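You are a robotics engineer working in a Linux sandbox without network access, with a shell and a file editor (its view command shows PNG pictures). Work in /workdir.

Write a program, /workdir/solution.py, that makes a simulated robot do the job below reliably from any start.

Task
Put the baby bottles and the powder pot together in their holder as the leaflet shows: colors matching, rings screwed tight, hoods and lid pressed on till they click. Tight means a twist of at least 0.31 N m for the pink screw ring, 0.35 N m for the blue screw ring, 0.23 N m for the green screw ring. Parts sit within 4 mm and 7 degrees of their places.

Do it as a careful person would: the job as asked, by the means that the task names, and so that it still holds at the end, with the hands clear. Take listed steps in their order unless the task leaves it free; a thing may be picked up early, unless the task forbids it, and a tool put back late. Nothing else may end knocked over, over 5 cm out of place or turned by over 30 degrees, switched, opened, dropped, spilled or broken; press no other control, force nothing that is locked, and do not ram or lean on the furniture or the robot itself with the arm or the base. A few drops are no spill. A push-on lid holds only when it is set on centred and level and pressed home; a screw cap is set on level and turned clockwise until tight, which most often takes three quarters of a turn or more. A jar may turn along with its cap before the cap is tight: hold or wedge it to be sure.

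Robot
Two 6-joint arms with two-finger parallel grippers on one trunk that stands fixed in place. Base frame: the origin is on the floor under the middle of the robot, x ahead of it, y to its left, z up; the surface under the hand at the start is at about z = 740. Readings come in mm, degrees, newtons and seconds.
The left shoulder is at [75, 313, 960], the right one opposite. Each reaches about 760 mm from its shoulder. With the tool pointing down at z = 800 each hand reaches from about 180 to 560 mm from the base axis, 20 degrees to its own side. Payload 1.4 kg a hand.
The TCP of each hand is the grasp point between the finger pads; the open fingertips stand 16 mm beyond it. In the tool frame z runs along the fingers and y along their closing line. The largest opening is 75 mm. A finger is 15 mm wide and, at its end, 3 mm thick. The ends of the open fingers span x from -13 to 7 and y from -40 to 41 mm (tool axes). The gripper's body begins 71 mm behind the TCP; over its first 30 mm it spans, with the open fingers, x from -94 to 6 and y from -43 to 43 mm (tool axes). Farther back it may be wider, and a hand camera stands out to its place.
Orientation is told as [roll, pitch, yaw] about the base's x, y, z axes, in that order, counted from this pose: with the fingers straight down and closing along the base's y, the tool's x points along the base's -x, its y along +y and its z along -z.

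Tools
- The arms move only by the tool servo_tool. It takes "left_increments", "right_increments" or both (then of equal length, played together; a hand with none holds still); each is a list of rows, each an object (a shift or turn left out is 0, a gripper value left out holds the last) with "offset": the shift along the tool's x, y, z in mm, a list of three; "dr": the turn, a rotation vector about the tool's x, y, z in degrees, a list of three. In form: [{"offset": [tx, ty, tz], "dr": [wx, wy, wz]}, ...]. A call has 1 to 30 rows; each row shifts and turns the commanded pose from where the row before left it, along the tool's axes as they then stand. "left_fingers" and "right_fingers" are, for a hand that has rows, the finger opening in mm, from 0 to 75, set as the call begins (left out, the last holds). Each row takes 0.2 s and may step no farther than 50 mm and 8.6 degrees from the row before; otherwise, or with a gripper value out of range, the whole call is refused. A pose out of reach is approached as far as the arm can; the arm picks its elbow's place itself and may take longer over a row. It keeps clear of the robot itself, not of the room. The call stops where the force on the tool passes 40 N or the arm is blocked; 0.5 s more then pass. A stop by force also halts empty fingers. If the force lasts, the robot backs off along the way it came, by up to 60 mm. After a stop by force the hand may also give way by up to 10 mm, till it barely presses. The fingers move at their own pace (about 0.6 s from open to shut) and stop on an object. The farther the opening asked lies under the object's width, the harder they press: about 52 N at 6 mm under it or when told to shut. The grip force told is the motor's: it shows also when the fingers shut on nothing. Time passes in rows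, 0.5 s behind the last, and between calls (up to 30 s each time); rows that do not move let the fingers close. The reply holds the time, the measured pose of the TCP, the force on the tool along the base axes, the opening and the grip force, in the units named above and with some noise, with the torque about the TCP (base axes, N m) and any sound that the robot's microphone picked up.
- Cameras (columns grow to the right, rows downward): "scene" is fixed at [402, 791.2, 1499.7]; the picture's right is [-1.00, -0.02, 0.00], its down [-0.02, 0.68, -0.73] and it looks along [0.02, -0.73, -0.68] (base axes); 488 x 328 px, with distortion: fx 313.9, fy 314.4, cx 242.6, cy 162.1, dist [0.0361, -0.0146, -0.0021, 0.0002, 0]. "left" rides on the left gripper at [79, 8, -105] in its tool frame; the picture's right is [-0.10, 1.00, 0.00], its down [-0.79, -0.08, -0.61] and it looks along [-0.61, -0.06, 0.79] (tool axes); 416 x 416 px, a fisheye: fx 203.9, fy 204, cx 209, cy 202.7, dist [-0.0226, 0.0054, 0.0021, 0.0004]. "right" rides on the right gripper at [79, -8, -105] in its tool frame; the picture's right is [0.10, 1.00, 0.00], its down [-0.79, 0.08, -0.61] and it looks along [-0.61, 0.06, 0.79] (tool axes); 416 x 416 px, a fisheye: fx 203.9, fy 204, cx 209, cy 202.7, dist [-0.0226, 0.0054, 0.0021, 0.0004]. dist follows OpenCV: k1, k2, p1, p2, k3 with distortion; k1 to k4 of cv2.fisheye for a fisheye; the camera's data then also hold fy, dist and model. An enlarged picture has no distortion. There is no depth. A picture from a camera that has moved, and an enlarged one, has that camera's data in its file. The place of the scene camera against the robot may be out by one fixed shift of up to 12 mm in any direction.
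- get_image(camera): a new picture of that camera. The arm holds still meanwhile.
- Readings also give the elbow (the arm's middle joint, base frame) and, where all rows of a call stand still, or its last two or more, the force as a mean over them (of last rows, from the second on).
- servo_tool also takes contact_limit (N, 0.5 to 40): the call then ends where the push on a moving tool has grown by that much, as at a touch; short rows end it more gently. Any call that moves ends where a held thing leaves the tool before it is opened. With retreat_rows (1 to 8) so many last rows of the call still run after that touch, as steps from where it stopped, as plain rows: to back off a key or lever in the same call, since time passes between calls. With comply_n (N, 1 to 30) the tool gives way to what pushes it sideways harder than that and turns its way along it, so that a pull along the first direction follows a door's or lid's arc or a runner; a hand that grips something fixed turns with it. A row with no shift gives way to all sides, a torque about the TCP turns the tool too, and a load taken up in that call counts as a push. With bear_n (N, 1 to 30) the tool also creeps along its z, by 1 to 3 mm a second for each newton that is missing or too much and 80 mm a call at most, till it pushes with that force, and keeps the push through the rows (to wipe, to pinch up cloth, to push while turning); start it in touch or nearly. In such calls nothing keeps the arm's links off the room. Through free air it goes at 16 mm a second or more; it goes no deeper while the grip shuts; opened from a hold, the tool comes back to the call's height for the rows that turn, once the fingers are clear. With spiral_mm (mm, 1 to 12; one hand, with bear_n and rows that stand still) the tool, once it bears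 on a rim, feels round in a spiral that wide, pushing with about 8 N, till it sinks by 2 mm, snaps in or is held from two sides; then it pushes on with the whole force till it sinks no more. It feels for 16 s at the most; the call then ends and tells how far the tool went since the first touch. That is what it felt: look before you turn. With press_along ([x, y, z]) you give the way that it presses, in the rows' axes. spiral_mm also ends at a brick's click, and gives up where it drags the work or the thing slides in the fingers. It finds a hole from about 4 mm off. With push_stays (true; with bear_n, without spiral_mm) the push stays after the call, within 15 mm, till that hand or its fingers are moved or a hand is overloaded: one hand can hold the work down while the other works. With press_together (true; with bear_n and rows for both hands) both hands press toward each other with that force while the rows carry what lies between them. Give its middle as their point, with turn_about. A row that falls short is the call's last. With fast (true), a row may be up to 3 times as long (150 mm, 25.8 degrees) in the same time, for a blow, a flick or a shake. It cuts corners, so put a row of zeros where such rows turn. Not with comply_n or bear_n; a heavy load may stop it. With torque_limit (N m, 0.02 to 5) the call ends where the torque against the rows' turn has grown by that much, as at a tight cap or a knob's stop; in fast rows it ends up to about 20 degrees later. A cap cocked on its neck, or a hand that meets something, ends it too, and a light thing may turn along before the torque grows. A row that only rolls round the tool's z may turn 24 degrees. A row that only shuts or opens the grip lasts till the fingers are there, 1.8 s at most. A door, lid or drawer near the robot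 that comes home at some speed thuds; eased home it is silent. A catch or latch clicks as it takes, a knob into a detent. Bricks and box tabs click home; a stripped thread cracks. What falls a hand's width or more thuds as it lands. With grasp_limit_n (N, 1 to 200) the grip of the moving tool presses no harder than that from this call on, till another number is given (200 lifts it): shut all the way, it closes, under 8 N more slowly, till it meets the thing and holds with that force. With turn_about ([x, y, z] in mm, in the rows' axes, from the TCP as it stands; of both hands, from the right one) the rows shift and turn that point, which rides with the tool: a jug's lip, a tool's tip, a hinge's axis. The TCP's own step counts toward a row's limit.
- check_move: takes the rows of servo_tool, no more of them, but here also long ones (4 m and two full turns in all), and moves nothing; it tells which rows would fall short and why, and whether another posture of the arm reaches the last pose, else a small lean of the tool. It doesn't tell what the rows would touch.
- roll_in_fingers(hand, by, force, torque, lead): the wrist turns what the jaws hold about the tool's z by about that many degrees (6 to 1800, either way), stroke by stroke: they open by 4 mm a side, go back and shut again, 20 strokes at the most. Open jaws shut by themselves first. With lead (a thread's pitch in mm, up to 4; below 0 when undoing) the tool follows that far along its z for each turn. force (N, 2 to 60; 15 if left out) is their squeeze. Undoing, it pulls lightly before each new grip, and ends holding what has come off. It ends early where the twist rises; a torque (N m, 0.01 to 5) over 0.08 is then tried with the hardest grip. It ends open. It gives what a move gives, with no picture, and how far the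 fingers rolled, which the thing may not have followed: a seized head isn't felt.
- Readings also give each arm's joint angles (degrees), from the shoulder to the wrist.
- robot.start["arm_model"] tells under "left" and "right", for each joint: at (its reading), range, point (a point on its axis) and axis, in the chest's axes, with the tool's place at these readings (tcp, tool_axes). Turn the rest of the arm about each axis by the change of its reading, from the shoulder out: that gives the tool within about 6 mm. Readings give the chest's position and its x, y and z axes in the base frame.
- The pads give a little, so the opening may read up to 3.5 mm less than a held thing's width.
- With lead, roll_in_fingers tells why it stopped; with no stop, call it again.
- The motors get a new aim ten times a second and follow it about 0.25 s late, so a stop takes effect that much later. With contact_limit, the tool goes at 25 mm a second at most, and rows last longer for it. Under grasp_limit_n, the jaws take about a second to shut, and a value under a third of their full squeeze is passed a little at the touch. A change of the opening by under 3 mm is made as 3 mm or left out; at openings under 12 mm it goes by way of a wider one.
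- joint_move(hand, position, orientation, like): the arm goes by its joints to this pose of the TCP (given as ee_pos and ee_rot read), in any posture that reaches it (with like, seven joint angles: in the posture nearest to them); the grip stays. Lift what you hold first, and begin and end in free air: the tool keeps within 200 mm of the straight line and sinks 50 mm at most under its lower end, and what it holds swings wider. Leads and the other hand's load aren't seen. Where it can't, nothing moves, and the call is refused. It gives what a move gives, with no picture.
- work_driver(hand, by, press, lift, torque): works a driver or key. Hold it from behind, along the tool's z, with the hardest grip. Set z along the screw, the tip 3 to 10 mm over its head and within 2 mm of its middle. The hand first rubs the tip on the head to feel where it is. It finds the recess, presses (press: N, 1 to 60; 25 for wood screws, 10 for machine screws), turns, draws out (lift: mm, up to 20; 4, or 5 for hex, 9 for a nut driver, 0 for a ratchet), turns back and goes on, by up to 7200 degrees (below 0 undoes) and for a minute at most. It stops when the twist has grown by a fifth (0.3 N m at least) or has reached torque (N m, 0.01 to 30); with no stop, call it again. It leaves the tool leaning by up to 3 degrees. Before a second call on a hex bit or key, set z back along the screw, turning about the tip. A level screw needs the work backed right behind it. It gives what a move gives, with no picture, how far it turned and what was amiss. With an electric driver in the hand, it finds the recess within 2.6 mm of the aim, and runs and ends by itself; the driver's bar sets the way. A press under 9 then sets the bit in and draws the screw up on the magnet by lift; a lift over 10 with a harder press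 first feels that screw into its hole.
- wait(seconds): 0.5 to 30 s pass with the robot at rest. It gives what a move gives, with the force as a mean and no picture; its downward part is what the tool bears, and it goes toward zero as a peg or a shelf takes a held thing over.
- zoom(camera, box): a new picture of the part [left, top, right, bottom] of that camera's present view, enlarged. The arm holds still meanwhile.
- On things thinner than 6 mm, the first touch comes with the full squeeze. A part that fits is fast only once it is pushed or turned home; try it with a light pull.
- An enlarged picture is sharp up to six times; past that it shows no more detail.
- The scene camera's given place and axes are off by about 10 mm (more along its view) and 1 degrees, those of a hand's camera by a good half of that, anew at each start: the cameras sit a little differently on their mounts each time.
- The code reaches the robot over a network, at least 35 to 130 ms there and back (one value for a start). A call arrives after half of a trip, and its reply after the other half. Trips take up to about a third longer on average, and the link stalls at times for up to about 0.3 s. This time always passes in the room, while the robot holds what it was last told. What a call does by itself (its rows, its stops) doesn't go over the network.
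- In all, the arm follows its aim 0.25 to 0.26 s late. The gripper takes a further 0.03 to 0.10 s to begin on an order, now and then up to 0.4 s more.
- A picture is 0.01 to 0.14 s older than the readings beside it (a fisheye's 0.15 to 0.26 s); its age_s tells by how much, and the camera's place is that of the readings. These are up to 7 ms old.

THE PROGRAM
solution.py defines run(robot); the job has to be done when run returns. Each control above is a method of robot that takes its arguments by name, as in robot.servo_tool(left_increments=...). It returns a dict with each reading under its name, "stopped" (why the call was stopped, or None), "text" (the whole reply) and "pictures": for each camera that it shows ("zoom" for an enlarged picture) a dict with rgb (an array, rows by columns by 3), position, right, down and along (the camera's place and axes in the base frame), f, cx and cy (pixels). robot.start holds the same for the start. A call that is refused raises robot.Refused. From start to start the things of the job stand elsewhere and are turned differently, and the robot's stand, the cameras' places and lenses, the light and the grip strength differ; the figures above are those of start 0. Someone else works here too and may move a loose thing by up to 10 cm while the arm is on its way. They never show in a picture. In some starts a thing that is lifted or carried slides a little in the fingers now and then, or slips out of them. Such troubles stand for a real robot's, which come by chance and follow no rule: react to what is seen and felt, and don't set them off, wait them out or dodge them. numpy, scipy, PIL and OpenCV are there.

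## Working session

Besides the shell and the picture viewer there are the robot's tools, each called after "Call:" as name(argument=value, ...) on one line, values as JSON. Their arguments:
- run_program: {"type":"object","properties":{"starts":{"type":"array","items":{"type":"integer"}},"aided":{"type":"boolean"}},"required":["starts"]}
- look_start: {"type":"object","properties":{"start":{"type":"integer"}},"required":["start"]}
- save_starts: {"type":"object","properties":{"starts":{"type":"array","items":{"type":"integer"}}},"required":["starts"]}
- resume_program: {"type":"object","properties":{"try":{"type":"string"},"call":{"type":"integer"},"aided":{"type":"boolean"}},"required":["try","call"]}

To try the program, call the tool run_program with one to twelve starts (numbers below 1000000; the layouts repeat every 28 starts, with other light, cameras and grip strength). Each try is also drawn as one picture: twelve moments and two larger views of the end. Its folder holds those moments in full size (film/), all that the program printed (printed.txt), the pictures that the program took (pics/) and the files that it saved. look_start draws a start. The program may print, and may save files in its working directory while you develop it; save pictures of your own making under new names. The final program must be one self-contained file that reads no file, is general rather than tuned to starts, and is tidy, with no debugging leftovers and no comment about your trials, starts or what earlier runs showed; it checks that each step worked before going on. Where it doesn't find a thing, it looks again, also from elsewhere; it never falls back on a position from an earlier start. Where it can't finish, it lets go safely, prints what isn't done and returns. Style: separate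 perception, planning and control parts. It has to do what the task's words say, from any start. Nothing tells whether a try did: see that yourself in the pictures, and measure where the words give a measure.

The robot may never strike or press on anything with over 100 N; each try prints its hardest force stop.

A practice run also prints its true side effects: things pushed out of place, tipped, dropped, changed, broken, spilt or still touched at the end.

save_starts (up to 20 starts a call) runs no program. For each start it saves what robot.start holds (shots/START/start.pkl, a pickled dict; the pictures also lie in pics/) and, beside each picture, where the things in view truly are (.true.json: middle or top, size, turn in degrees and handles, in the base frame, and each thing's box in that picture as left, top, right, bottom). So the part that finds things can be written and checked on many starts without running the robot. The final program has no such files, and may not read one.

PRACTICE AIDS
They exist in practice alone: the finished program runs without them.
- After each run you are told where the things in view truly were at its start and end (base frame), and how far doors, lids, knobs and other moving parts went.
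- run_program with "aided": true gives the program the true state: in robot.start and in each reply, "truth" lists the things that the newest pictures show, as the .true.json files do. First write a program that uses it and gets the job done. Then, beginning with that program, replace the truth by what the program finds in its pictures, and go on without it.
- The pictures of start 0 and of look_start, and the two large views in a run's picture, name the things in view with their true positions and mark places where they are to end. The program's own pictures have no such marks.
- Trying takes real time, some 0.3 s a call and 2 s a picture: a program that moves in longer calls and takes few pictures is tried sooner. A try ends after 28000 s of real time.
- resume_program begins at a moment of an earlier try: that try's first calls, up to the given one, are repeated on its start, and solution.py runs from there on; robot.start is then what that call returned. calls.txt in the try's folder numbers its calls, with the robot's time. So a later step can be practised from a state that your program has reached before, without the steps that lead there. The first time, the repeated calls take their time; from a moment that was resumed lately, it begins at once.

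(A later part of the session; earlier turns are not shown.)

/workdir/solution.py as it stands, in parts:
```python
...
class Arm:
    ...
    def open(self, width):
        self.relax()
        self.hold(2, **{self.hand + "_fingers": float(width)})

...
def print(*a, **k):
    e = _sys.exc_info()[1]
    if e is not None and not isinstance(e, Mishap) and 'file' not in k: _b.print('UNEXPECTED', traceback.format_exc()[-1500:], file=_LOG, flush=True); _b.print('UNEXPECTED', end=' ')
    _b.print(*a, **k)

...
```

Call:
run_program(starts=[319,123,151,235,95,67], aided=true)

```text
start 319: the program ran to its end; ended at 124 s after 66 calls; force stops 0; side effects: none; picture: runs/081_start319/film.png
truly, at the start (base frame, mm): bottle holder middle [566.0, 30.0, 757.0], turned -91.0 degrees; pink baby bottle middle [720.0, 413.0, 796.0], turned 9.0 degrees; vent tube middle [671.0, -362.0, 752.0], turned -117.0 degrees; rubber teat middle [424.0, -233.0, 758.0], turned -31.0 degrees; blue baby bottle middle [441.0, 161.0, 796.0], turned -152.0 degrees; vent tube middle [411.0, -403.0, 752.0], turned 109.0 degrees; rubber teat middle [414.0, -171.0, 758.0], turned 66.0 degrees; green baby bottle middle [672.0, 246.0, 796.0], turned 60.0 degrees; vent tube middle [471.0, -59.0, 752.0], turned 17.0 degrees; rubber teat middle [494.0, -405.0, 758.0], turned 123.0 degrees; milk powder pot middle [731.0, 114.0, 770.0], turned -175.0 degrees; pink screw ring middle [391.0, 64.0, 751.0], turned 150.0 degrees; pink bottle hood middle [443.0, 386.0, 762.0], turned 2.0 degrees; blue screw ring middle [781.0, -265.0, 751.0], turned 176.0 degrees; blue bottle hood middle [542.0, 300.0, 762.0], turned -42.0 degrees; green screw ring middle [517.0, -206.0,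 751.0], turned 48.0 degrees
truly, at the end (base frame, mm): bottle holder middle [566.0, 30.0, 757.0], turned -91.0 degrees; pink baby bottle middle [720.0, 413.0, 796.0], turned 9.0 degrees; vent tube middle [671.0, -362.0, 752.0], turned -117.0 degrees; rubber teat middle [424.0, -233.0, 758.0], turned -31.0 degrees; blue baby bottle middle [441.0, 161.0, 796.0], turned -152.0 degrees; vent tube middle [411.0, -403.0, 752.0], turned 109.0 degrees; rubber teat middle [414.0, -171.0, 758.0], turned 66.0 degrees; green baby bottle middle [672.0, 246.0, 796.0], turned 60.0 degrees; vent tube middle [471.0, -59.0, 752.0], turned 17.0 degrees; rubber teat middle [494.0, -405.0, 758.0], turned 123.0 degrees; milk powder pot middle [731.0, 114.0, 770.0], turned -175.0 degrees; pink screw ring middle [391.0, 64.0, 751.0], turned 150.0 degrees; pink bottle hood middle [443.0, 386.0, 762.0], turned 2.0 degrees; blue screw ring middle [460.0, 98.0, 751.0], turned -174.0 degrees; blue bottle hood middle [542.0, 300.0, 762.0], turned -42.0 degrees; green screw ring middle [517.0, -206.0, 751.0], turned 48.0 degrees
grace 10.0 lean 55.0
blue ring moved

start 123: the program ran to its end; ended at 111 s after 62 calls; force stops 0; side effects: none; picture: runs/081_start123/film.png
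truly, at the start (base frame, mm): bottle holder middle [566.0, 30.0, 757.0], turned -91.0 degrees; pink baby bottle middle [720.0, 413.0, 796.0], turned 9.0 degrees; vent tube middle [671.0, -362.0, 752.0], turned -117.0 degrees; rubber teat middle [424.0, -233.0, 758.0], turned -31.0 degrees; blue baby bottle middle [441.0, 161.0, 796.0], turned -152.0 degrees; vent tube middle [411.0, -403.0, 752.0], turned 109.0 degrees; rubber teat middle [414.0, -171.0, 758.0], turned 66.0 degrees; green baby bottle middle [672.0, 246.0, 796.0], turned 60.0 degrees; vent tube middle [471.0, -59.0, 752.0], turned 17.0 degrees; rubber teat middle [494.0, -405.0, 758.0], turned 123.0 degrees; milk powder pot middle [731.0, 114.0, 770.0], turned -175.0 degrees; pink screw ring middle [391.0, 64.0, 751.0], turned 150.0 degrees; pink bottle hood middle [443.0, 386.0, 762.0], turned 2.0 degrees; blue screw ring middle [781.0, -265.0, 751.0], turned 176.0 degrees; blue bottle hood middle [542.0, 300.0, 762.0], turned -42.0 degrees; green screw ring middle [517.0, -206.0, 751.0], turned 48.0 degrees
truly, at the end (base frame, mm): bottle holder middle [566.0, 30.0, 757.0], turned -91.0 degrees; pink baby bottle middle [720.0, 413.0, 796.0], turned 9.0 degrees; vent tube middle [671.0, -362.0, 752.0], turned -117.0 degrees; rubber teat middle [424.0, -233.0, 758.0], turned -31.0 degrees; blue baby bottle middle [441.0, 161.0, 796.0], turned -152.0 degrees; vent tube middle [411.0, -403.0, 752.0], turned 109.0 degrees; rubber teat middle [414.0, -171.0, 758.0], turned 66.0 degrees; green baby bottle middle [672.0, 246.0, 796.0], turned 60.0 degrees; vent tube middle [471.0, -59.0, 752.0], turned 17.0 degrees; rubber teat middle [494.0, -405.0, 758.0], turned 123.0 degrees; milk powder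 pot middle [731.0, 114.0, 770.0], turned -175.0 degrees; pink screw ring middle [391.0, 64.0, 751.0], turned 150.0 degrees; pink bottle hood middle [443.0, 386.0, 762.0], turned 2.0 degrees; blue screw ring middle [460.0, 94.0, 751.0], turned -175.0 degrees; blue bottle hood middle [542.0, 300.0, 762.0], turned -42.0 degrees; green screw ring middle [517.0, -206.0, 751.0], turned 48.0 degrees
grace 10.0 lean 55.0
blue ring moved

start 151: the program ran to its end; ended at 109 s after 62 calls; force stops 0; side effects: none; picture: runs/081_start151/film.png
truly, at the start (base frame, mm): bottle holder middle [566.0, 30.0, 757.0], turned -91.0 degrees; pink baby bottle middle [720.0, 413.0, 796.0], turned 9.0 degrees; vent tube middle [671.0, -362.0, 752.0], turned -117.0 degrees; rubber teat middle [424.0, -233.0, 758.0], turned -31.0 degrees; blue baby bottle middle [441.0, 161.0, 796.0], turned -152.0 degrees; vent tube middle [411.0, -403.0, 752.0], turned 109.0 degrees; rubber teat middle [414.0, -171.0, 758.0], turned 66.0 degrees; green baby bottle middle [672.0, 246.0, 796.0], turned 60.0 degrees; vent tube middle [471.0, -59.0, 752.0], turned 17.0 degrees; rubber teat middle [494.0, -405.0, 758.0], turned 123.0 degrees; milk powder pot middle [731.0, 114.0, 770.0], turned -175.0 degrees; pink screw ring middle [391.0, 64.0, 751.0], turned 150.0 degrees; pink bottle hood middle [443.0, 386.0, 762.0], turned 2.0 degrees; blue screw ring middle [781.0, -265.0, 751.0], turned 176.0 degrees; blue bottle hood middle [542.0, 300.0, 762.0], turned -42.0 degrees; green screw ring middle [517.0, -206.0, 751.0], turned 48.0 degrees
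truly, at the end (base frame, mm): bottle holder middle [566.0, 30.0, 757.0], turned -91.0 degrees; pink baby bottle middle [720.0, 413.0, 796.0], turned 9.0 degrees; vent tube middle [671.0, -362.0, 752.0], turned -117.0 degrees; rubber teat middle [424.0, -233.0, 758.0], turned -31.0 degrees; blue baby bottle middle [441.0, 161.0, 796.0], turned -152.0 degrees; vent tube middle [411.0, -403.0, 752.0], turned 109.0 degrees; rubber teat middle [414.0, -171.0, 758.0], turned 66.0 degrees; green baby bottle middle [672.0, 246.0, 796.0], turned 60.0 degrees; vent tube middle [471.0, -59.0, 752.0], turned 17.0 degrees; rubber teat middle [494.0, -405.0, 758.0], turned 123.0 degrees; milk powder pot middle [731.0, 114.0, 770.0], turned -175.0 degrees; pink screw ring middle [391.0, 64.0, 751.0], turned 150.0 degrees; pink bottle hood middle [443.0, 386.0, 762.0], turned 2.0 degrees; blue screw ring middle [460.0, 94.0, 751.0], turned -175.0 degrees; blue bottle hood middle [542.0, 300.0, 762.0], turned -42.0 degrees; green screw ring middle [517.0, -206.0, 751.0], turned 48.0 degrees
grace 10.0 lean 55.0
blue ring moved

start 235: the program ran to its end; ended at 109 s after 61 calls; force stops 0; side effects: none; picture: runs/081_start235/film.png
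truly, at the start (base frame, mm): bottle holder middle [566.0, 30.0, 757.0], turned -91.0 degrees; pink baby bottle middle [720.0, 413.0, 796.0], turned 9.0 degrees; vent tube middle [671.0, -362.0, 752.0], turned -117.0 degrees; rubber teat middle [424.0, -233.0, 758.0], turned -31.0 degrees; blue baby bottle middle [441.0, 161.0, 796.0], turned -152.0 degrees; vent tube middle [411.0, -403.0, 752.0], turned 109.0 degrees; rubber teat middle [414.0, -171.0, 758.0], turned 66.0 degrees; green baby bottle middle [672.0, 246.0, 796.0], turned 60.0 degrees; vent tube middle [471.0, -59.0, 752.0], turned 17.0 degrees; rubber teat middle [494.0, -405.0, 758.0], turned 123.0 degrees; milk powder pot middle [731.0, 114.0, 770.0], turned -175.0 degrees; pink screw ring middle [391.0, 64.0, 751.0], turned 150.0 degrees; pink bottle hood middle [443.0, 386.0, 762.0], turned 2.0 degrees; blue screw ring middle [781.0, -265.0, 751.0], turned 176.0 degrees; blue bottle hood middle [542.0, 300.0, 762.0], turned -42.0 degrees; green screw ring middle [517.0, -206.0, 751.0], turned 48.0 degrees
truly, at the end (base frame, mm): bottle holder middle [566.0, 30.0, 757.0], turned -91.0 degrees; pink baby bottle middle [720.0, 413.0, 796.0], turned 9.0 degrees; vent tube middle [671.0, -362.0, 752.0], turned -117.0 degrees; rubber teat middle [424.0, -233.0, 758.0], turned -31.0 degrees; blue baby bottle middle [441.0, 161.0, 796.0], turned -152.0 degrees; vent tube middle [411.0, -403.0, 752.0], turned 109.0 degrees; rubber teat middle [414.0, -171.0, 758.0], turned 66.0 degrees; green baby bottle middle [672.0, 246.0, 796.0], turned 60.0 degrees; vent tube middle [471.0, -59.0, 752.0], turned 17.0 degrees; rubber teat middle [494.0, -405.0, 758.0], turned 123.0 degrees; milk powder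 pot middle [731.0, 114.0, 770.0], turned -175.0 degrees; pink screw ring middle [391.0, 64.0, 751.0], turned 150.0 degrees; pink bottle hood middle [443.0, 386.0, 762.0], turned 2.0 degrees; blue screw ring middle [455.0, 91.0, 751.0], turned -175.0 degrees; blue bottle hood middle [542.0, 300.0, 762.0], turned -42.0 degrees; green screw ring middle [517.0, -206.0, 751.0], turned 48.0 degrees
grace 10.0 lean 52.5
blue ring moved

start 95: the program ran to its end; ended at 106 s after 61 calls; force stops 0; side effects: none; picture: runs/081_start95/film.png
truly, at the start (base frame, mm): bottle holder middle [566.0, 30.0, 757.0], turned -91.0 degrees; pink baby bottle middle [720.0, 413.0, 796.0], turned 9.0 degrees; vent tube middle [671.0, -362.0, 752.0], turned -117.0 degrees; rubber teat middle [424.0, -233.0, 758.0], turned -31.0 degrees; blue baby bottle middle [441.0, 161.0, 796.0], turned -152.0 degrees; vent tube middle [411.0, -403.0, 752.0], turned 109.0 degrees; rubber teat middle [414.0, -171.0, 758.0], turned 66.0 degrees; green baby bottle middle [672.0, 246.0, 796.0], turned 60.0 degrees; vent tube middle [471.0, -59.0, 752.0], turned 17.0 degrees; rubber teat middle [494.0, -405.0, 758.0], turned 123.0 degrees; milk powder pot middle [731.0, 114.0, 770.0], turned -175.0 degrees; pink screw ring middle [391.0, 64.0, 751.0], turned 150.0 degrees; pink bottle hood middle [443.0, 386.0, 762.0], turned 2.0 degrees; blue screw ring middle [781.0, -265.0, 751.0], turned 176.0 degrees; blue bottle hood middle [542.0, 300.0, 762.0], turned -42.0 degrees; green screw ring middle [517.0, -206.0, 751.0], turned 48.0 degrees
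truly, at the end (base frame, mm): bottle holder middle [566.0, 30.0, 757.0], turned -91.0 degrees; pink baby bottle middle [720.0, 413.0, 796.0], turned 9.0 degrees; vent tube middle [671.0, -362.0, 752.0], turned -117.0 degrees; rubber teat middle [424.0, -233.0, 758.0], turned -31.0 degrees; blue baby bottle middle [441.0, 161.0, 796.0], turned -152.0 degrees; vent tube middle [411.0, -403.0, 752.0], turned 109.0 degrees; rubber teat middle [414.0, -171.0, 758.0], turned 66.0 degrees; green baby bottle middle [672.0, 246.0, 796.0], turned 60.0 degrees; vent tube middle [471.0, -59.0, 752.0], turned 17.0 degrees; rubber teat middle [494.0, -405.0, 758.0], turned 123.0 degrees; milk powder pot middle [731.0, 114.0, 770.0], turned -175.0 degrees; pink screw ring middle [391.0, 64.0, 751.0], turned 150.0 degrees; pink bottle hood middle [443.0, 386.0, 762.0], turned 2.0 degrees; blue screw ring middle [458.0, 90.0, 751.0], turned -175.0 degrees; blue bottle hood middle [542.0, 300.0, 762.0], turned -42.0 degrees; green screw ring middle [517.0, -206.0, 751.0], turned 48.0 degrees
grace 10.0 lean 52.5
blue ring moved

start 67: the program ran to its end; ended at 108 s after 61 calls; force stops 0; side effects: none; picture: runs/081_start67/film.png
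truly, at the start (base frame, mm): bottle holder middle [566.0, 30.0, 757.0], turned -91.0 degrees; pink baby bottle middle [720.0, 413.0, 796.0], turned 9.0 degrees; vent tube middle [671.0, -362.0, 752.0], turned -117.0 degrees; rubber teat middle [424.0, -233.0, 758.0], turned -31.0 degrees; blue baby bottle middle [441.0, 161.0, 796.0], turned -152.0 degrees; vent tube middle [411.0, -403.0, 752.0], turned 109.0 degrees; rubber teat middle [414.0, -171.0, 758.0], turned 66.0 degrees; green baby bottle middle [672.0, 246.0, 796.0], turned 60.0 degrees; vent tube middle [471.0, -59.0, 752.0], turned 17.0 degrees; rubber teat middle [494.0, -405.0, 758.0], turned 123.0 degrees; milk powder pot middle [731.0, 114.0, 770.0], turned -175.0 degrees; pink screw ring middle [391.0, 64.0, 751.0], turned 150.0 degrees; pink bottle hood middle [443.0, 386.0, 762.0], turned 2.0 degrees; blue screw ring middle [781.0, -265.0, 751.0], turned 176.0 degrees; blue bottle hood middle [542.0, 300.0, 762.0], turned -42.0 degrees; green screw ring middle [517.0, -206.0, 751.0], turned 48.0 degrees
truly, at the end (base frame, mm): bottle holder middle [566.0, 30.0, 757.0], turned -91.0 degrees; pink baby bottle middle [720.0, 413.0, 796.0], turned 9.0 degrees; vent tube middle [671.0, -362.0, 752.0], turned -117.0 degrees; rubber teat middle [424.0, -233.0, 758.0], turned -31.0 degrees; blue baby bottle middle [441.0, 161.0, 796.0], turned -152.0 degrees; vent tube middle [411.0, -403.0, 752.0], turned 109.0 degrees; rubber teat middle [414.0, -171.0, 758.0], turned 66.0 degrees; green baby bottle middle [672.0, 246.0, 796.0], turned 60.0 degrees; vent tube middle [471.0, -59.0, 752.0], turned 17.0 degrees; rubber teat middle [494.0, -405.0, 758.0], turned 123.0 degrees; milk powder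 pot middle [731.0, 114.0, 770.0], turned -175.0 degrees; pink screw ring middle [391.0, 64.0, 751.0], turned 150.0 degrees; pink bottle hood middle [443.0, 386.0, 762.0], turned 2.0 degrees; blue screw ring middle [453.0, 92.0, 751.0], turned 174.0 degrees; blue bottle hood middle [542.0, 300.0, 762.0], turned -42.0 degrees; green screw ring middle [517.0, -206.0, 751.0], turned 48.0 degrees
grace 10.0 lean 55.0
blue ring moved
```

```bash
cd /workdir && cat dev/build.sh && ls src && dev/build.sh && wc -l solution.py && python3 -c "import ast;ast.parse(open('solution.py').read());print('parses')" && awk 'length>120' solution.py | wc -l && diff <(cat bak/solution_078.py) solution.py
```

```text
#!/bin/bash
# usage: build.sh [extra files]
cd /workdir; cat src/[a-y]_*.py "$@" > solution.py; python3 -c "import ast;ast.parse(open('solution.py').read())" && wc -l solution.py
a_geometry.py
b_models.py
c_vision.py
d_calibration.py
e_search.py
f_room.py
g_closeup.py
h_plan.py
i_control.py
j_job.py
2914 solution.py
2914 solution.py
parses
0
1401a1402
> MOST_GRACE = 7.0
1609a1611,1614
>     def drawn_in(self, hand, tools):
>         """Tool poses nearer to the arm by the grace beyond MOST_GRACE, as its reach is known to a few mm only."""
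>         return shifted(tools, max(self.grace - MOST_GRACE, 0) * unit(flat(arm_base(hand) - tools[..., :3, 3])))
> 
1615,1616c1620,1622
<         model, grace = self.models[hand], min(self.grace + 3.0 * under_way, 7.0)
<         q, high = model.nearest(tools, self.grace), model.nearest(shifted(tools, lift * Z), 2 * grace)
---
>         model, grace = self.models[hand], min(self.grace + 3.0 * under_way, MOST_GRACE)
>         tools = self.drawn_in(hand, tools)
>         q, high = model.nearest(tools, min(self.grace, grace)), model.nearest(shifted(tools, lift * Z), 2 * grace)
1753c1759,1760
<         handling, picks = min(grips, key=lambda grip: cheapest(grip[1]) + 3 * (grip is not grips[0]))
---
>         handling, picks = min(grips, key=lambda grip: cheapest(grip[1]) + 3 * (grip is not grips[0])
>                               + 2 * sum(carry.part is part and carry.handling is grip[0] for carry in self.failed))
1780c1787
<         tools = np.array([carry.part.frame @ carry.grasp, carry.end])
---
>         tools = self.drawn_in(carry.hand, np.array([carry.part.frame @ carry.grasp, carry.end]))
1791c1798
<         for grace in (0.0, 2.5, 5.0, 6.5):
---
>         for grace in (0.0, 2.5, 5.0, 6.5, MOST_GRACE + 3, MOST_GRACE + 7):
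```

```bash
cd /workdir && cp -r src src_082 && cp solution.py bak/solution_082.py && grep -n "print(\|open(\|truth\|import \|save\|TODO\|debug\|start [0-9]" solution.py | head -50; python3 -m pyflakes solution.py 2>&1 | head; free -m; df -h /workdir | tail -1
```

```text
6:import itertools
7:from collections import Counter
8:from contextlib import suppress
9:from dataclasses import dataclass, replace
11:import cv2
12:import numpy as np
13:from scipy import ndimage
14:from scipy.linalg import block_diag
15:from scipy.optimize import least_squares
16:from scipy.spatial import ConvexHull
17:from scipy.spatial.transform import Rotation
2118:    def open(self, width):
2139:            self.open(handling.opening)
2258:        print(f"{action.__name__.replace('_', ' ')}: {setback}")
2481:        arm.open(opening)
2518:        arm.open(SHAPES["teat"].soft + 1)
2698:        arm.open(handling.opening)
2778:            helper.open(WIDEST)
2852:            print(f"{name}: {setback}")
2886:                arm.open(min(arm.opening + 14, WIDEST))
2908:        print("Not done: " + ", ".join(undone) if undone else "All parts are in their places, tight and clicked.")
python3.13: No module named pyflakes
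               total        used        free      shared  buff/cache   available
Mem:            3984         406        3220          13         609        3578
Swap:              0           0           0
/dev/vda        252G   11G   71G  14% /
```

Call:
run_program(starts=[324,325,326,327,328,329,330,331])

```text
start 324: the program ran to its end; ended at 1589 s after 926 calls; force stops 0; side effects: none; picture: runs/082_start324/film.png
truly, at the start (base frame, mm): bottle holder middle [534.0, -80.0, 757.0], turned -90.0 degrees; pink baby bottle middle [380.0, -58.0, 796.0], turned -110.0 degrees; vent tube middle [324.0, -417.0, 752.0], turned -157.0 degrees; rubber teat middle [513.0, -472.0, 758.0], turned -149.0 degrees; blue baby bottle middle [466.0, 290.0, 796.0], turned -177.0 degrees; vent tube middle [597.0, -311.0, 800.0], turned 91.0 degrees; rubber teat middle [381.0, -188.0, 758.0], turned 62.0 degrees; green baby bottle middle [674.0, 238.0, 796.0], turned 66.0 degrees; vent tube middle [352.0, -362.0, 752.0], turned 54.0 degrees; rubber teat middle [399.0, -434.0, 758.0], turned -132.0 degrees; milk powder pot middle [419.0, 193.0, 770.0], turned 57.0 degrees; pink screw ring middle [504.0, -336.0, 751.0], turned -143.0 degrees; pink bottle hood middle [544.0, 377.0, 762.0], turned 90.0 degrees; blue screw ring middle [742.0, -351.0, 751.0], turned 175.0 degrees; blue bottle hood middle [436.0, 388.0, 762.0], turned -63.0 degrees; green screw ring middle [625.0, -74.0, 751.0], turned 110.0 degrees
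truly, at the end (base frame, mm): bottle holder middle [416.0, -39.0, 757.0], turned -60.0 degrees; pink baby bottle middle [356.0, 65.0, 804.0], turned 39.0 degrees; blue baby bottle middle [395.0, -4.0, 804.0], turned -64.0 degrees; rubber teat middle [356.0, 67.0, 883.0], turned 179.0 degrees; green baby bottle middle [436.0, -74.0, 804.0], turned 106.0 degrees; milk powder pot middle [476.0, -143.0, 778.0], turned 36.0 degrees; pink screw ring middle [356.0, 65.0, 860.0], turned 137.0 degrees; pink bottle hood middle [356.0, 65.0, 885.0], turned 86.0 degrees; blue screw ring middle [395.0, -4.0, 860.0], turned 64.0 degrees; blue bottle hood middle [395.0, -4.0, 885.0], turned -64.0 degrees; green screw ring middle [436.0, -74.0, 860.0], turned -132.0 degrees; green bottle hood middle [436.0, -74.0, 885.0], turned -54.0 degrees; pot lid middle [476.0, -143.0, 807.0], turned -24.0 degrees; thumb nut middle [409.0, 550.0, 748.0], turned 180.0 degrees; thumb nut middle [409.0, 620.0, 748.0], turned 180.0 degrees; cocoa spray button middle [569.0, 500.0, 952.0], slid to -0.0 (shut 0.0, open 4.0)
truly, parts that move: cocoa spray button slides from 0 (shut) to 4 (open) mm: -0 at the start, -0 to -0 on the way, -0 at the end
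All parts are in their places, tight and clicked.

start 325: the program ran to its end; ended at 1663 s after 919 calls; force stops 0; side effects: none; picture: runs/082_start325/film.png
truly, at the start (base frame, mm): bottle holder middle [534.0, -80.0, 757.0], turned -90.0 degrees; pink baby bottle middle [346.0, 17.0, 796.0], turned 154.0 degrees; vent tube middle [650.0, -519.0, 752.0], turned -66.0 degrees; rubber teat middle [639.0, -192.0, 758.0], turned -108.0 degrees; blue baby bottle middle [530.0, 203.0, 796.0], turned 132.0 degrees; rubber teat middle [399.0, -162.0, 758.0], turned 62.0 degrees; green baby bottle middle [383.0, -79.0, 796.0], turned -120.0 degrees; vent tube middle [392.0, -392.0, 752.0], turned -78.0 degrees; rubber teat middle [367.0, -473.0, 758.0], turned -33.0 degrees; milk powder pot middle [706.0, 262.0, 770.0], turned 19.0 degrees; pink screw ring middle [654.0, -318.0, 751.0], turned 109.0 degrees; pink bottle hood middle [455.0, 414.0, 762.0], turned 64.0 degrees; blue screw ring middle [434.0, -477.0, 751.0], turned -178.0 degrees; blue bottle hood middle [635.0, 73.0, 762.0], turned 164.0 degrees; green screw ring middle [472.0, -304.0, 751.0], turned -70.0 degrees; green bottle hood middle [416.0, 172.0, 762.0], turned -30.0 degrees
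truly, at the end (base frame, mm): bottle holder middle [345.0, -2.0, 757.0], turned -90.0 degrees; pink baby bottle middle [346.0, 117.0, 804.0], turned -137.0 degrees; rubber teat middle [345.0, 38.0, 883.0], turned -137.0 degrees; blue baby bottle middle [345.0, 37.0, 804.0], turned 106.0 degrees; green baby bottle middle [346.0, -42.0, 804.0], turned -101.0 degrees; milk powder pot middle [345.0, -122.0, 779.0], turned 20.0 degrees; pink screw ring middle [346.0, 117.0, 860.0], turned -74.0 degrees; pink bottle hood middle [346.0, 117.0, 885.0], turned 65.0 degrees; blue screw ring middle [345.0, 37.0, 860.0], turned -94.0 degrees; blue bottle hood middle [345.0, 37.0, 885.0], turned 163.0 degrees; green screw ring middle [346.0, -42.0, 860.0], turned 57.0 degrees; green bottle hood middle [346.0, -42.0, 885.0], turned -48.0 degrees; pot lid middle [345.0, -122.0, 807.0], turned -164.0 degrees; thumb nut middle [409.0, 550.0, 748.0], turned 180.0 degrees; cocoa spray button middle [569.0, 500.0, 952.0], slid to -0.0 (shut 0.0, open 4.0); thumb nut middle [409.0, 620.0, 748.0], turned 180.0 degrees
truly, parts that move: cocoa spray button slides from 0 (shut) to 4 (open) mm: -0 at the start, -0 to -0 on the way, -0 at the end
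amber teat: the hand does not get to it
All parts are in their places, tight and clicked.

start 326: the program ran to its end; ended at 1457 s after 825 calls; force stops 0; side effects: none; picture: runs/082_start326/film.png
truly, at the start (base frame, mm): bottle holder middle [428.0, -119.0, 757.0], turned 8.0 degrees; pink baby bottle middle [399.0, 111.0, 796.0], turned 158.0 degrees; vent tube middle [353.0, -485.0, 752.0], turned -4.0 degrees; rubber teat middle [433.0, -307.0, 758.0], turned -104.0 degrees; blue baby bottle middle [491.0, 44.0, 796.0], turned -148.0 degrees; vent tube middle [562.0, -486.0, 752.0], turned 11.0 degrees; rubber teat middle [555.0, -297.0, 758.0], turned 130.0 degrees; green baby bottle middle [324.0, -4.0, 796.0], turned 74.0 degrees; vent tube middle [445.0, -249.0, 752.0], turned -172.0 degrees; rubber teat middle [274.0, -512.0, 758.0], turned -54.0 degrees; milk powder pot middle [598.0, 13.0, 770.0], turned 17.0 degrees; pink screw ring middle [382.0, -379.0, 751.0], turned -154.0 degrees; pink bottle hood middle [410.0, 313.0, 762.0], turned -139.0 degrees; blue screw ring middle [291.0, -405.0, 751.0], turned -1.0 degrees; blue bottle hood middle [560.0, 237.0, 762.0], turned -72.0 degrees; green screw ring middle [293.0, -253.0, 751.0], turned -151.0 degrees
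truly, at the end (base frame, mm): bottle holder middle [391.0, -100.0, 757.0], turned -10.0 degrees; pink baby bottle middle [274.0, -80.0, 804.0], turned 174.0 degrees; rubber teat middle [353.0, -94.0, 883.0], turned -108.0 degrees; blue baby bottle middle [352.0, -93.0, 804.0], turned -155.0 degrees; green baby bottle middle [431.0, -106.0, 804.0], turned 125.0 degrees; milk powder pot middle [510.0, -120.0, 778.0], turned 17.0 degrees; pink screw ring middle [274.0, -80.0, 860.0], turned -26.0 degrees; pink bottle hood middle [274.0, -80.0, 885.0], turned -139.0 degrees; blue screw ring middle [352.0, -93.0, 860.0], turned 116.0 degrees; blue bottle hood middle [352.0, -93.0, 885.0], turned -111.0 degrees; green screw ring middle [431.0, -106.0, 860.0], turned 13.0 degrees; green bottle hood middle [431.0, -106.0, 885.0], turned 7.0 degrees; pot lid middle [510.0, -120.0, 807.0], turned -65.0 degrees; cocoa spray button middle [469.0, 400.0, 952.0], slid to -0.0 (shut 0.0, open 4.0); cocoa spray collar middle [469.0, 400.0, 937.0], turned to 0.0 degrees (shut 0.0, open 35.0); cocoa spray middle [469.0, 400.0, 835.0], turned -90.0 degrees
truly, parts that move: cocoa spray button slides from 0 (shut) to 4 (open) mm: -0 at the start, -0 to -0 on the way, -0 at the end; cocoa spray collar turns from 0 (shut) to 35 (open) degrees: 0 at the start, 0 to 0 on the way, 0 at the end
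All parts are in their places, tight and clicked.

start 327: the program ran to its end; ended at 1633 s after 902 calls; force stops 0; side effects: none; picture: runs/082_start327/film.png
truly, at the start (base frame, mm): bottle holder middle [389.0, -85.0, 757.0], turned 174.0 degrees; pink baby bottle middle [377.0, 57.0, 796.0], turned 168.0 degrees; vent tube middle [532.0, 31.0, 752.0], turned 64.0 degrees; rubber teat middle [359.0, -431.0, 758.0], turned -23.0 degrees; blue baby bottle middle [332.0, 281.0, 796.0], turned -61.0 degrees; vent tube middle [554.0, -243.0, 756.0], turned 27.0 degrees; rubber teat middle [405.0, -232.0, 758.0], turned 179.0 degrees; green baby bottle middle [296.0, 57.0, 796.0], turned -22.0 degrees; vent tube middle [556.0, -362.0, 756.0], turned 115.0 degrees; rubber teat middle [231.0, -260.0, 758.0], turned 13.0 degrees; milk powder pot middle [440.0, 159.0, 770.0], turned -92.0 degrees; pink screw ring middle [323.0, -218.0, 751.0], turned 171.0 degrees; pink bottle hood middle [475.0, 232.0, 762.0], turned 11.0 degrees; blue screw ring middle [283.0, -342.0, 751.0], turned 4.0 degrees; blue bottle hood middle [279.0, 389.0, 762.0], turned -70.0 degrees; green screw ring middle [394.0, -321.0, 751.0], turned -156.0 degrees
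truly, at the end (base frame, mm): bottle holder middle [263.0, -24.0, 757.0], turned -90.0 degrees; pink baby bottle middle [264.0, 96.0, 804.0], turned -84.0 degrees; blue baby bottle middle [262.0, 17.0, 804.0], turned -75.0 degrees; green baby bottle middle [262.0, -65.0, 804.0], turned 125.0 degrees; rubber teat middle [261.0, 16.0, 883.0], turned 3.0 degrees; milk powder pot middle [262.0, -145.0, 778.0], turned -90.0 degrees; pink screw ring middle [264.0, 96.0, 860.0], turned 32.0 degrees; pink bottle hood middle [264.0, 96.0, 885.0], turned 12.0 degrees; blue screw ring middle [262.0, 17.0, 860.0], turned 95.0 degrees; blue bottle hood middle [262.0, 17.0, 885.0], turned -80.0 degrees; green screw ring middle [262.0, -65.0, 860.0], turned 104.0 degrees; green bottle hood middle [262.0, -65.0, 885.0], turned 75.0 degrees; pot lid middle [262.0, -145.0, 807.0], turned 82.0 degrees; cocoa spray button middle [469.0, 550.0, 952.0], slid to -0.0 (shut 0.0, open 4.0); cocoa spray collar middle [469.0, 550.0, 937.0], turned to 0.0 degrees (shut 0.0, open 35.0); thumb nut middle [309.0, 600.0, 748.0], turned 180.0 degrees
truly, parts that move: cocoa spray button slides from 0 (shut) to 4 (open) mm: -0 at the start, -0 to -0 on the way, -0 at the end; cocoa spray collar turns from 0 (shut) to 35 (open) degrees: 0 at the start, 0 to 0 on the way, 0 at the end
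All parts are in their places, tight and clicked.

start 328: the program ran to its end; ended at 1499 s after 824 calls; force stops 0; side effects: none; picture: runs/082_start328/film.png
truly, at the start (base frame, mm): bottle holder middle [393.0, -203.0, 757.0], turned -89.0 degrees; pink baby bottle middle [376.0, 174.0, 796.0], turned -142.0 degrees; vent tube middle [565.0, -282.0, 752.0], turned -114.0 degrees; rubber teat middle [244.0, -109.0, 758.0], turned 109.0 degrees; blue baby bottle middle [345.0, 16.0, 796.0], turned -98.0 degrees; vent tube middle [441.0, -524.0, 756.0], turned -123.0 degrees; rubber teat middle [389.0, -434.0, 758.0], turned 12.0 degrees; green baby bottle middle [290.0, 112.0, 796.0], turned -101.0 degrees; vent tube middle [564.0, -497.0, 752.0], turned -172.0 degrees; rubber teat middle [321.0, -574.0, 758.0], turned -122.0 degrees; milk powder pot middle [515.0, -174.0, 770.0], turned 19.0 degrees; pink screw ring middle [595.0, -593.0, 751.0], turned 151.0 degrees; pink bottle hood middle [523.0, 172.0, 762.0], turned -131.0 degrees; blue screw ring middle [308.0, -444.0, 751.0], turned 37.0 degrees; blue bottle hood middle [266.0, 12.0, 762.0], turned -115.0 degrees; green screw ring middle [272.0, -333.0, 751.0], turned 86.0 degrees
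truly, at the end (base frame, mm): bottle holder middle [392.0, -203.0, 757.0], turned -89.0 degrees; pink baby bottle middle [391.0, -83.0, 804.0], turned -93.0 degrees; rubber teat middle [390.0, -84.0, 883.0], turned 157.0 degrees; blue baby bottle middle [393.0, -164.0, 804.0], turned -144.0 degrees; green baby bottle middle [395.0, -244.0, 804.0], turned -64.0 degrees; rubber teat middle [394.0, -245.0, 883.0], turned -76.0 degrees; milk powder pot middle [394.0, -322.0, 778.0], turned 19.0 degrees; pink screw ring middle [391.0, -83.0, 860.0], turned -45.0 degrees; pink bottle hood middle [391.0, -83.0, 885.0], turned -146.0 degrees; blue screw ring middle [393.0, -164.0, 860.0], turned 172.0 degrees; blue bottle hood middle [393.0, -164.0, 885.0], turned -116.0 degrees; green screw ring middle [395.0, -244.0, 860.0], turned -128.0 degrees; green bottle hood middle [395.0, -244.0, 885.0], turned 8.0 degrees; pot lid middle [394.0, -322.0, 807.0], turned 104.0 degrees; cross bar middle [379.0, 480.0, 750.0], turned -90.0 degrees; cocoa spray middle [469.0, 400.0, 835.0], turned -90.0 degrees
blue bottle: it does not go into its place
All parts are in their places, tight and clicked.

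start 329: the program ran to its end; ended at 1639 s after 902 calls; force stops 0; side effects: none; picture: runs/082_start329/film.png
truly, at the start (base frame, mm): bottle holder middle [511.0, -101.0, 757.0], turned 2.0 degrees; pink baby bottle middle [445.0, 72.0, 796.0], turned -97.0 degrees; vent tube middle [566.0, -277.0, 756.0], turned -93.0 degrees; rubber teat middle [370.0, 8.0, 758.0], turned 5.0 degrees; blue baby bottle middle [605.0, 149.0, 796.0], turned -158.0 degrees; vent tube middle [479.0, -413.0, 752.0], turned 178.0 degrees; rubber teat middle [457.0, -204.0, 758.0], turned -54.0 degrees; green baby bottle middle [560.0, 288.0, 796.0], turned 83.0 degrees; vent tube middle [745.0, -102.0, 760.0], turned -79.0 degrees; rubber teat middle [695.0, -375.0, 758.0], turned -64.0 degrees; milk powder pot middle [407.0, 209.0, 770.0], turned 61.0 degrees; pink screw ring middle [723.0, -256.0, 751.0], turned -42.0 degrees; pink bottle hood middle [325.0, 166.0, 762.0], turned 87.0 degrees; blue screw ring middle [384.0, -367.0, 751.0], turned 96.0 degrees; blue bottle hood middle [467.0, 291.0, 762.0], turned -99.0 degrees; green screw ring middle [517.0, 12.0, 751.0], turned -1.0 degrees
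truly, at the end (base frame, mm): bottle holder middle [359.0, -38.0, 757.0], turned 90.0 degrees; pink baby bottle middle [360.0, -159.0, 804.0], turned -63.0 degrees; rubber teat middle [358.0, -76.0, 883.0], turned 34.0 degrees; blue baby bottle middle [358.0, -77.0, 804.0], turned -115.0 degrees; green baby bottle middle [358.0, 2.0, 804.0], turned 107.0 degrees; milk powder pot middle [359.0, 81.0, 778.0], turned -34.0 degrees; pink screw ring middle [360.0, -159.0, 860.0], turned 110.0 degrees; pink bottle hood middle [360.0, -159.0, 885.0], turned 53.0 degrees; blue screw ring middle [358.0, -77.0, 860.0], turned -119.0 degrees; blue bottle hood middle [358.0, -77.0, 885.0], turned -36.0 degrees; green screw ring middle [358.0, 2.0, 860.0], turned 128.0 degrees; green bottle hood middle [358.0, 2.0, 885.0], turned 4.0 degrees; pot lid middle [359.0, 81.0, 807.0], turned 82.0 degrees; thumb nut middle [409.0, 650.0, 748.0], turned 180.0 degrees; cocoa spray button middle [569.0, 600.0, 952.0], slid to -0.0 (shut 0.0, open 4.0); cocoa spray collar middle [569.0, 600.0, 937.0], turned to 0.0 degrees (shut 0.0, open 35.0)
truly, parts that move: cocoa spray button slides from 0 (shut) to 4 (open) mm: -0 at the start, -0 to -0 on the way, -0 at the end; cocoa spray collar turns from 0 (shut) to 35 (open) degrees: 0 at the start, 0 to 0 on the way, 0 at the end
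holder: it slipped out of the fingers
All parts are in their places, tight and clicked.

start 330: the program ran to its end; ended at 1820 s after 840 calls; force stops 0; side effects: none; picture: runs/082_start330/film.png
truly, at the start (base frame, mm): bottle holder middle [484.0, -130.0, 757.0], turned -90.0 degrees; pink baby bottle middle [371.0, 84.0, 796.0], turned 84.0 degrees; vent tube middle [516.0, -335.0, 755.0], turned 148.0 degrees; rubber teat middle [475.0, -582.0, 758.0], turned -109.0 degrees; blue baby bottle middle [587.0, -181.0, 796.0], turned 116.0 degrees; vent tube middle [462.0, -481.0, 752.0], turned -137.0 degrees; rubber teat middle [328.0, -417.0, 758.0], turned -46.0 degrees; green baby bottle middle [440.0, 159.0, 796.0], turned 165.0 degrees; vent tube middle [614.0, -403.0, 752.0], turned 139.0 degrees; rubber teat middle [308.0, -167.0, 758.0], turned 30.0 degrees; milk powder pot middle [587.0, -81.0, 770.0], turned 123.0 degrees; pink screw ring middle [386.0, -73.0, 751.0], turned -59.0 degrees; pink bottle hood middle [318.0, 356.0, 762.0], turned -135.0 degrees; blue screw ring middle [338.0, -289.0, 751.0], turned -172.0 degrees; blue bottle hood middle [752.0, 145.0, 762.0], turned 129.0 degrees; green screw ring middle [427.0, -349.0, 751.0], turned 117.0 degrees
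truly, at the end (base frame, mm): bottle holder middle [304.0, 1.0, 757.0], turned -90.0 degrees; pink baby bottle middle [305.0, 119.0, 804.0], turned -163.0 degrees; blue baby bottle middle [305.0, 41.0, 804.0], turned 110.0 degrees; rubber teat middle [488.0, -11.0, 751.0], turned -20.0 degrees; green baby bottle middle [304.0, -41.0, 804.0], turned 166.0 degrees; vent tube middle [305.0, 41.0, 825.0], turned -166.0 degrees; rubber teat middle [305.0, 120.0, 883.0], turned 105.0 degrees; milk powder pot middle [304.0, -118.0, 778.0], turned 148.0 degrees; pink screw ring middle [305.0, 119.0, 860.0], turned 167.0 degrees; pink bottle hood middle [305.0, 119.0, 885.0], turned -135.0 degrees; blue screw ring middle [338.0, -289.0, 751.0], turned -172.0 degrees; blue bottle hood middle [752.0, 145.0, 762.0], turned 129.0 degrees; green screw ring middle [304.0, -41.0, 860.0], turned -130.0 degrees; green bottle hood middle [304.0, -41.0, 885.0], turned -71.0 degrees; pot lid middle [304.0, -118.0, 807.0], turned -41.0 degrees; thumb nut middle [359.0, 500.0, 748.0], turned 180.0 degrees
amber teat: it slipped out of the fingers
amber teat: it is out of reach
amber teat: it is out of reach
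amber teat: it is out of reach
amber teat: it is out of reach
amber teat: it is out of reach
amber teat: it is out of reach
amber teat: the fingers did not get hold of it
amber teat: it is out of reach
amber teat: it is out of reach
amber teat: the fingers did not get hold of it
amber teat: it is out of reach
amber teat: it is out of reach
amber teat: it is out of reach
Not done: blue ring, blue hood, amber teat

start 331: the program ran to its end; ended at 1404 s after 813 calls; force stops 0; side effects: none; picture: runs/082_start331/film.png
truly, at the start (base frame, mm): bottle holder middle [485.0, -55.0, 757.0], turned -92.0 degrees; pink baby bottle middle [321.0, 38.0, 796.0], turned 5.0 degrees; vent tube middle [325.0, -73.0, 752.0], turned -119.0 degrees; rubber teat middle [382.0, -80.0, 758.0], turned -13.0 degrees; blue baby bottle middle [550.0, 411.0, 796.0], turned -53.0 degrees; vent tube middle [622.0, -250.0, 800.0], turned -128.0 degrees; rubber teat middle [300.0, -130.0, 758.0], turned 126.0 degrees; green baby bottle middle [599.0, 293.0, 796.0], turned -6.0 degrees; vent tube middle [681.0, -328.0, 752.0], turned -145.0 degrees; rubber teat middle [327.0, -415.0, 758.0], turned 86.0 degrees; milk powder pot middle [495.0, 231.0, 770.0], turned 68.0 degrees; pink screw ring middle [424.0, -275.0, 751.0], turned -72.0 degrees; pink bottle hood middle [342.0, 383.0, 762.0], turned -126.0 degrees; blue screw ring middle [297.0, -284.0, 751.0], turned 90.0 degrees; blue bottle hood middle [363.0, 239.0, 762.0], turned -87.0 degrees; green screw ring middle [587.0, -156.0, 751.0], turned -77.0 degrees
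truly, at the end (base frame, mm): bottle holder middle [380.0, 21.0, 757.0], turned -50.0 degrees; pink baby bottle middle [304.0, 111.0, 804.0], turned 135.0 degrees; blue baby bottle middle [354.0, 51.0, 804.0], turned 70.0 degrees; rubber teat middle [353.0, 52.0, 883.0], turned -124.0 degrees; green baby bottle middle [407.0, -10.0, 804.0], turned 14.0 degrees; milk powder pot middle [457.0, -70.0, 778.0], turned -34.0 degrees; pink bottle hood middle [304.0, 111.0, 885.0], turned -126.0 degrees; blue screw ring middle [354.0, 51.0, 860.0], turned -34.0 degrees; blue bottle hood middle [354.0, 51.0, 885.0], turned -81.0 degrees; green screw ring middle [407.0, -10.0, 860.0], turned 38.0 degrees; green bottle hood middle [407.0, -10.0, 885.0], turned -2.0 degrees; pot lid middle [457.0, -70.0, 807.0], turned -35.0 degrees; cocoa spray button middle [519.0, 550.0, 952.0], slid to -0.0 (shut 0.0, open 4.0); cocoa spray collar middle [519.0, 550.0, 937.0], turned to 0.0 degrees (shut 0.0, open 35.0); cocoa spray middle [519.0, 550.0, 835.0], turned -90.0 degrees; cross bar middle [429.0, 630.0, 750.0], turned -90.0 degrees
truly, parts that move: cocoa spray button slides from 0 (shut) to 4 (open) mm: -0 at the start, -0 to -0 on the way, -0 at the end; cocoa spray collar turns from 0 (shut) to 35 (open) degrees: 0 at the start, 0 to 0 on the way, 0 at the end
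All parts are in their places, tight and clicked.
```

View /workdir/runs/082_start330/film.png

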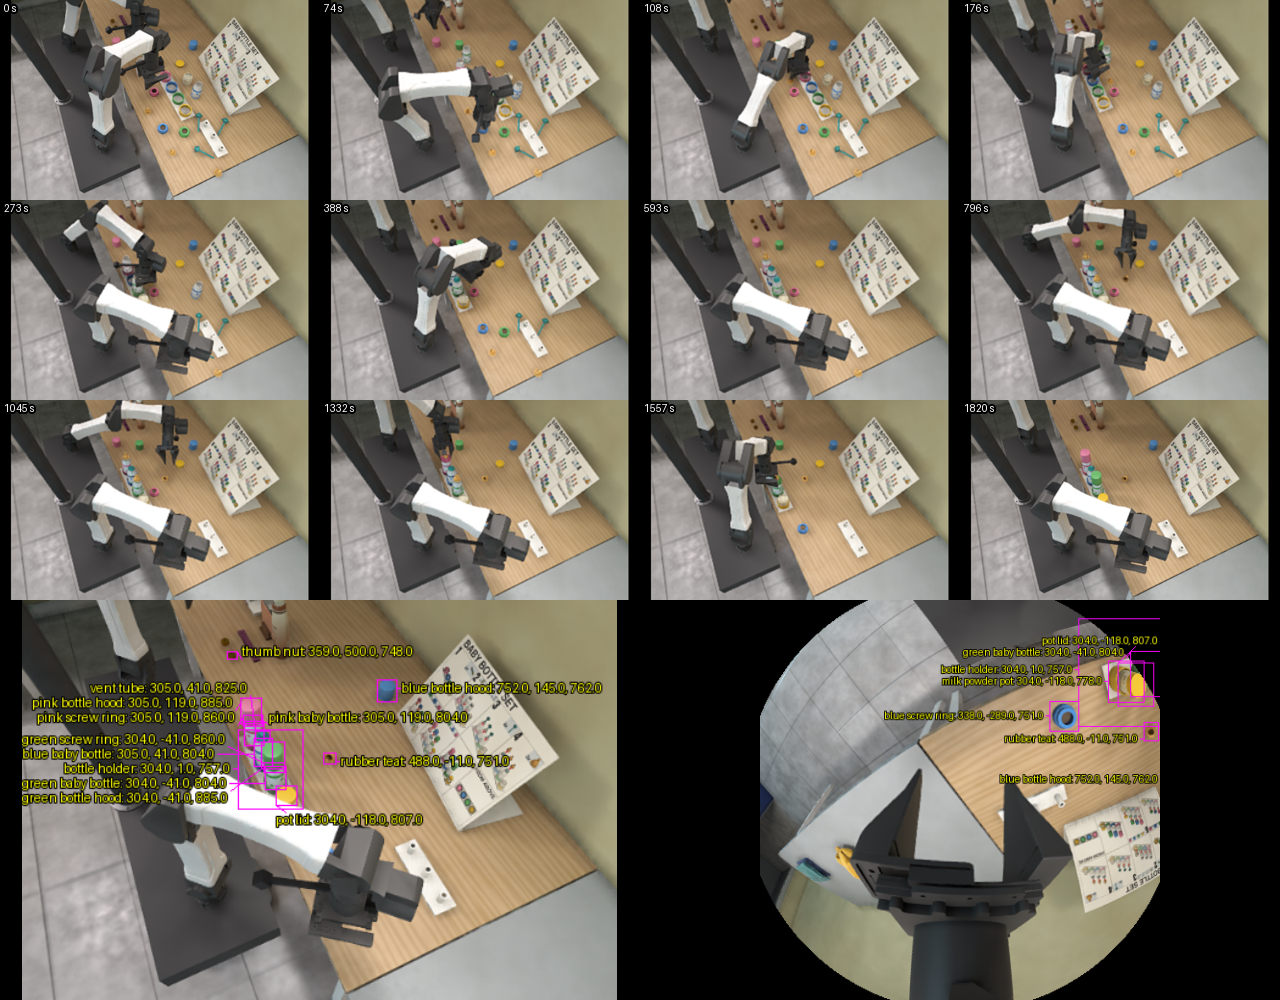

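```bash
cd /workdir && ls runs/082_start330/ && ls runs/082_start330/pics | wc -l && cat dev/pm.py && wc -l src/*.py && head -5 runs/082_start330/calls.txt
```

```text
calls.txt
film
film.png
pics
printed.txt
solution.py
480
import sys,glob,cv2,numpy as np
run=sys.argv[1]; size=int(sys.argv[2]); cols=int(sys.argv[3]); ims=[]
for n in sys.argv[4:]:
    f=glob.glob(f'/workdir/runs/{run}/pics/{int(n):03d}_*.png')[0]; im=cv2.resize(cv2.imread(f),(size,size),interpolation=cv2.INTER_AREA); cv2.putText(im,f.split('/')[-1][:-4],(4,14),0,0.5,(0,255,255)); ims.append(im)
while len(ims)%cols: ims.append(0*ims[0])
cv2.imwrite('/workdir/view/a.png',np.vstack([np.hstack(ims[i:i+cols]) for i in range(0,len(ims),cols)]))
   216 src/a_geometry.py
   261 src/b_models.py
   299 src/c_vision.py
   120 src/d_calibration.py
   211 src/e_search.py
   119 src/f_room.py
   166 src/g_closeup.py
   554 src/h_plan.py
   277 src/i_control.py
   691 src/j_job.py
  2914 total
1 0.8 s joint_move
2 1.6 s joint_move
3 3.8 s servo_tool
4 4.9 s servo_tool
5 5.0 s zoom
```

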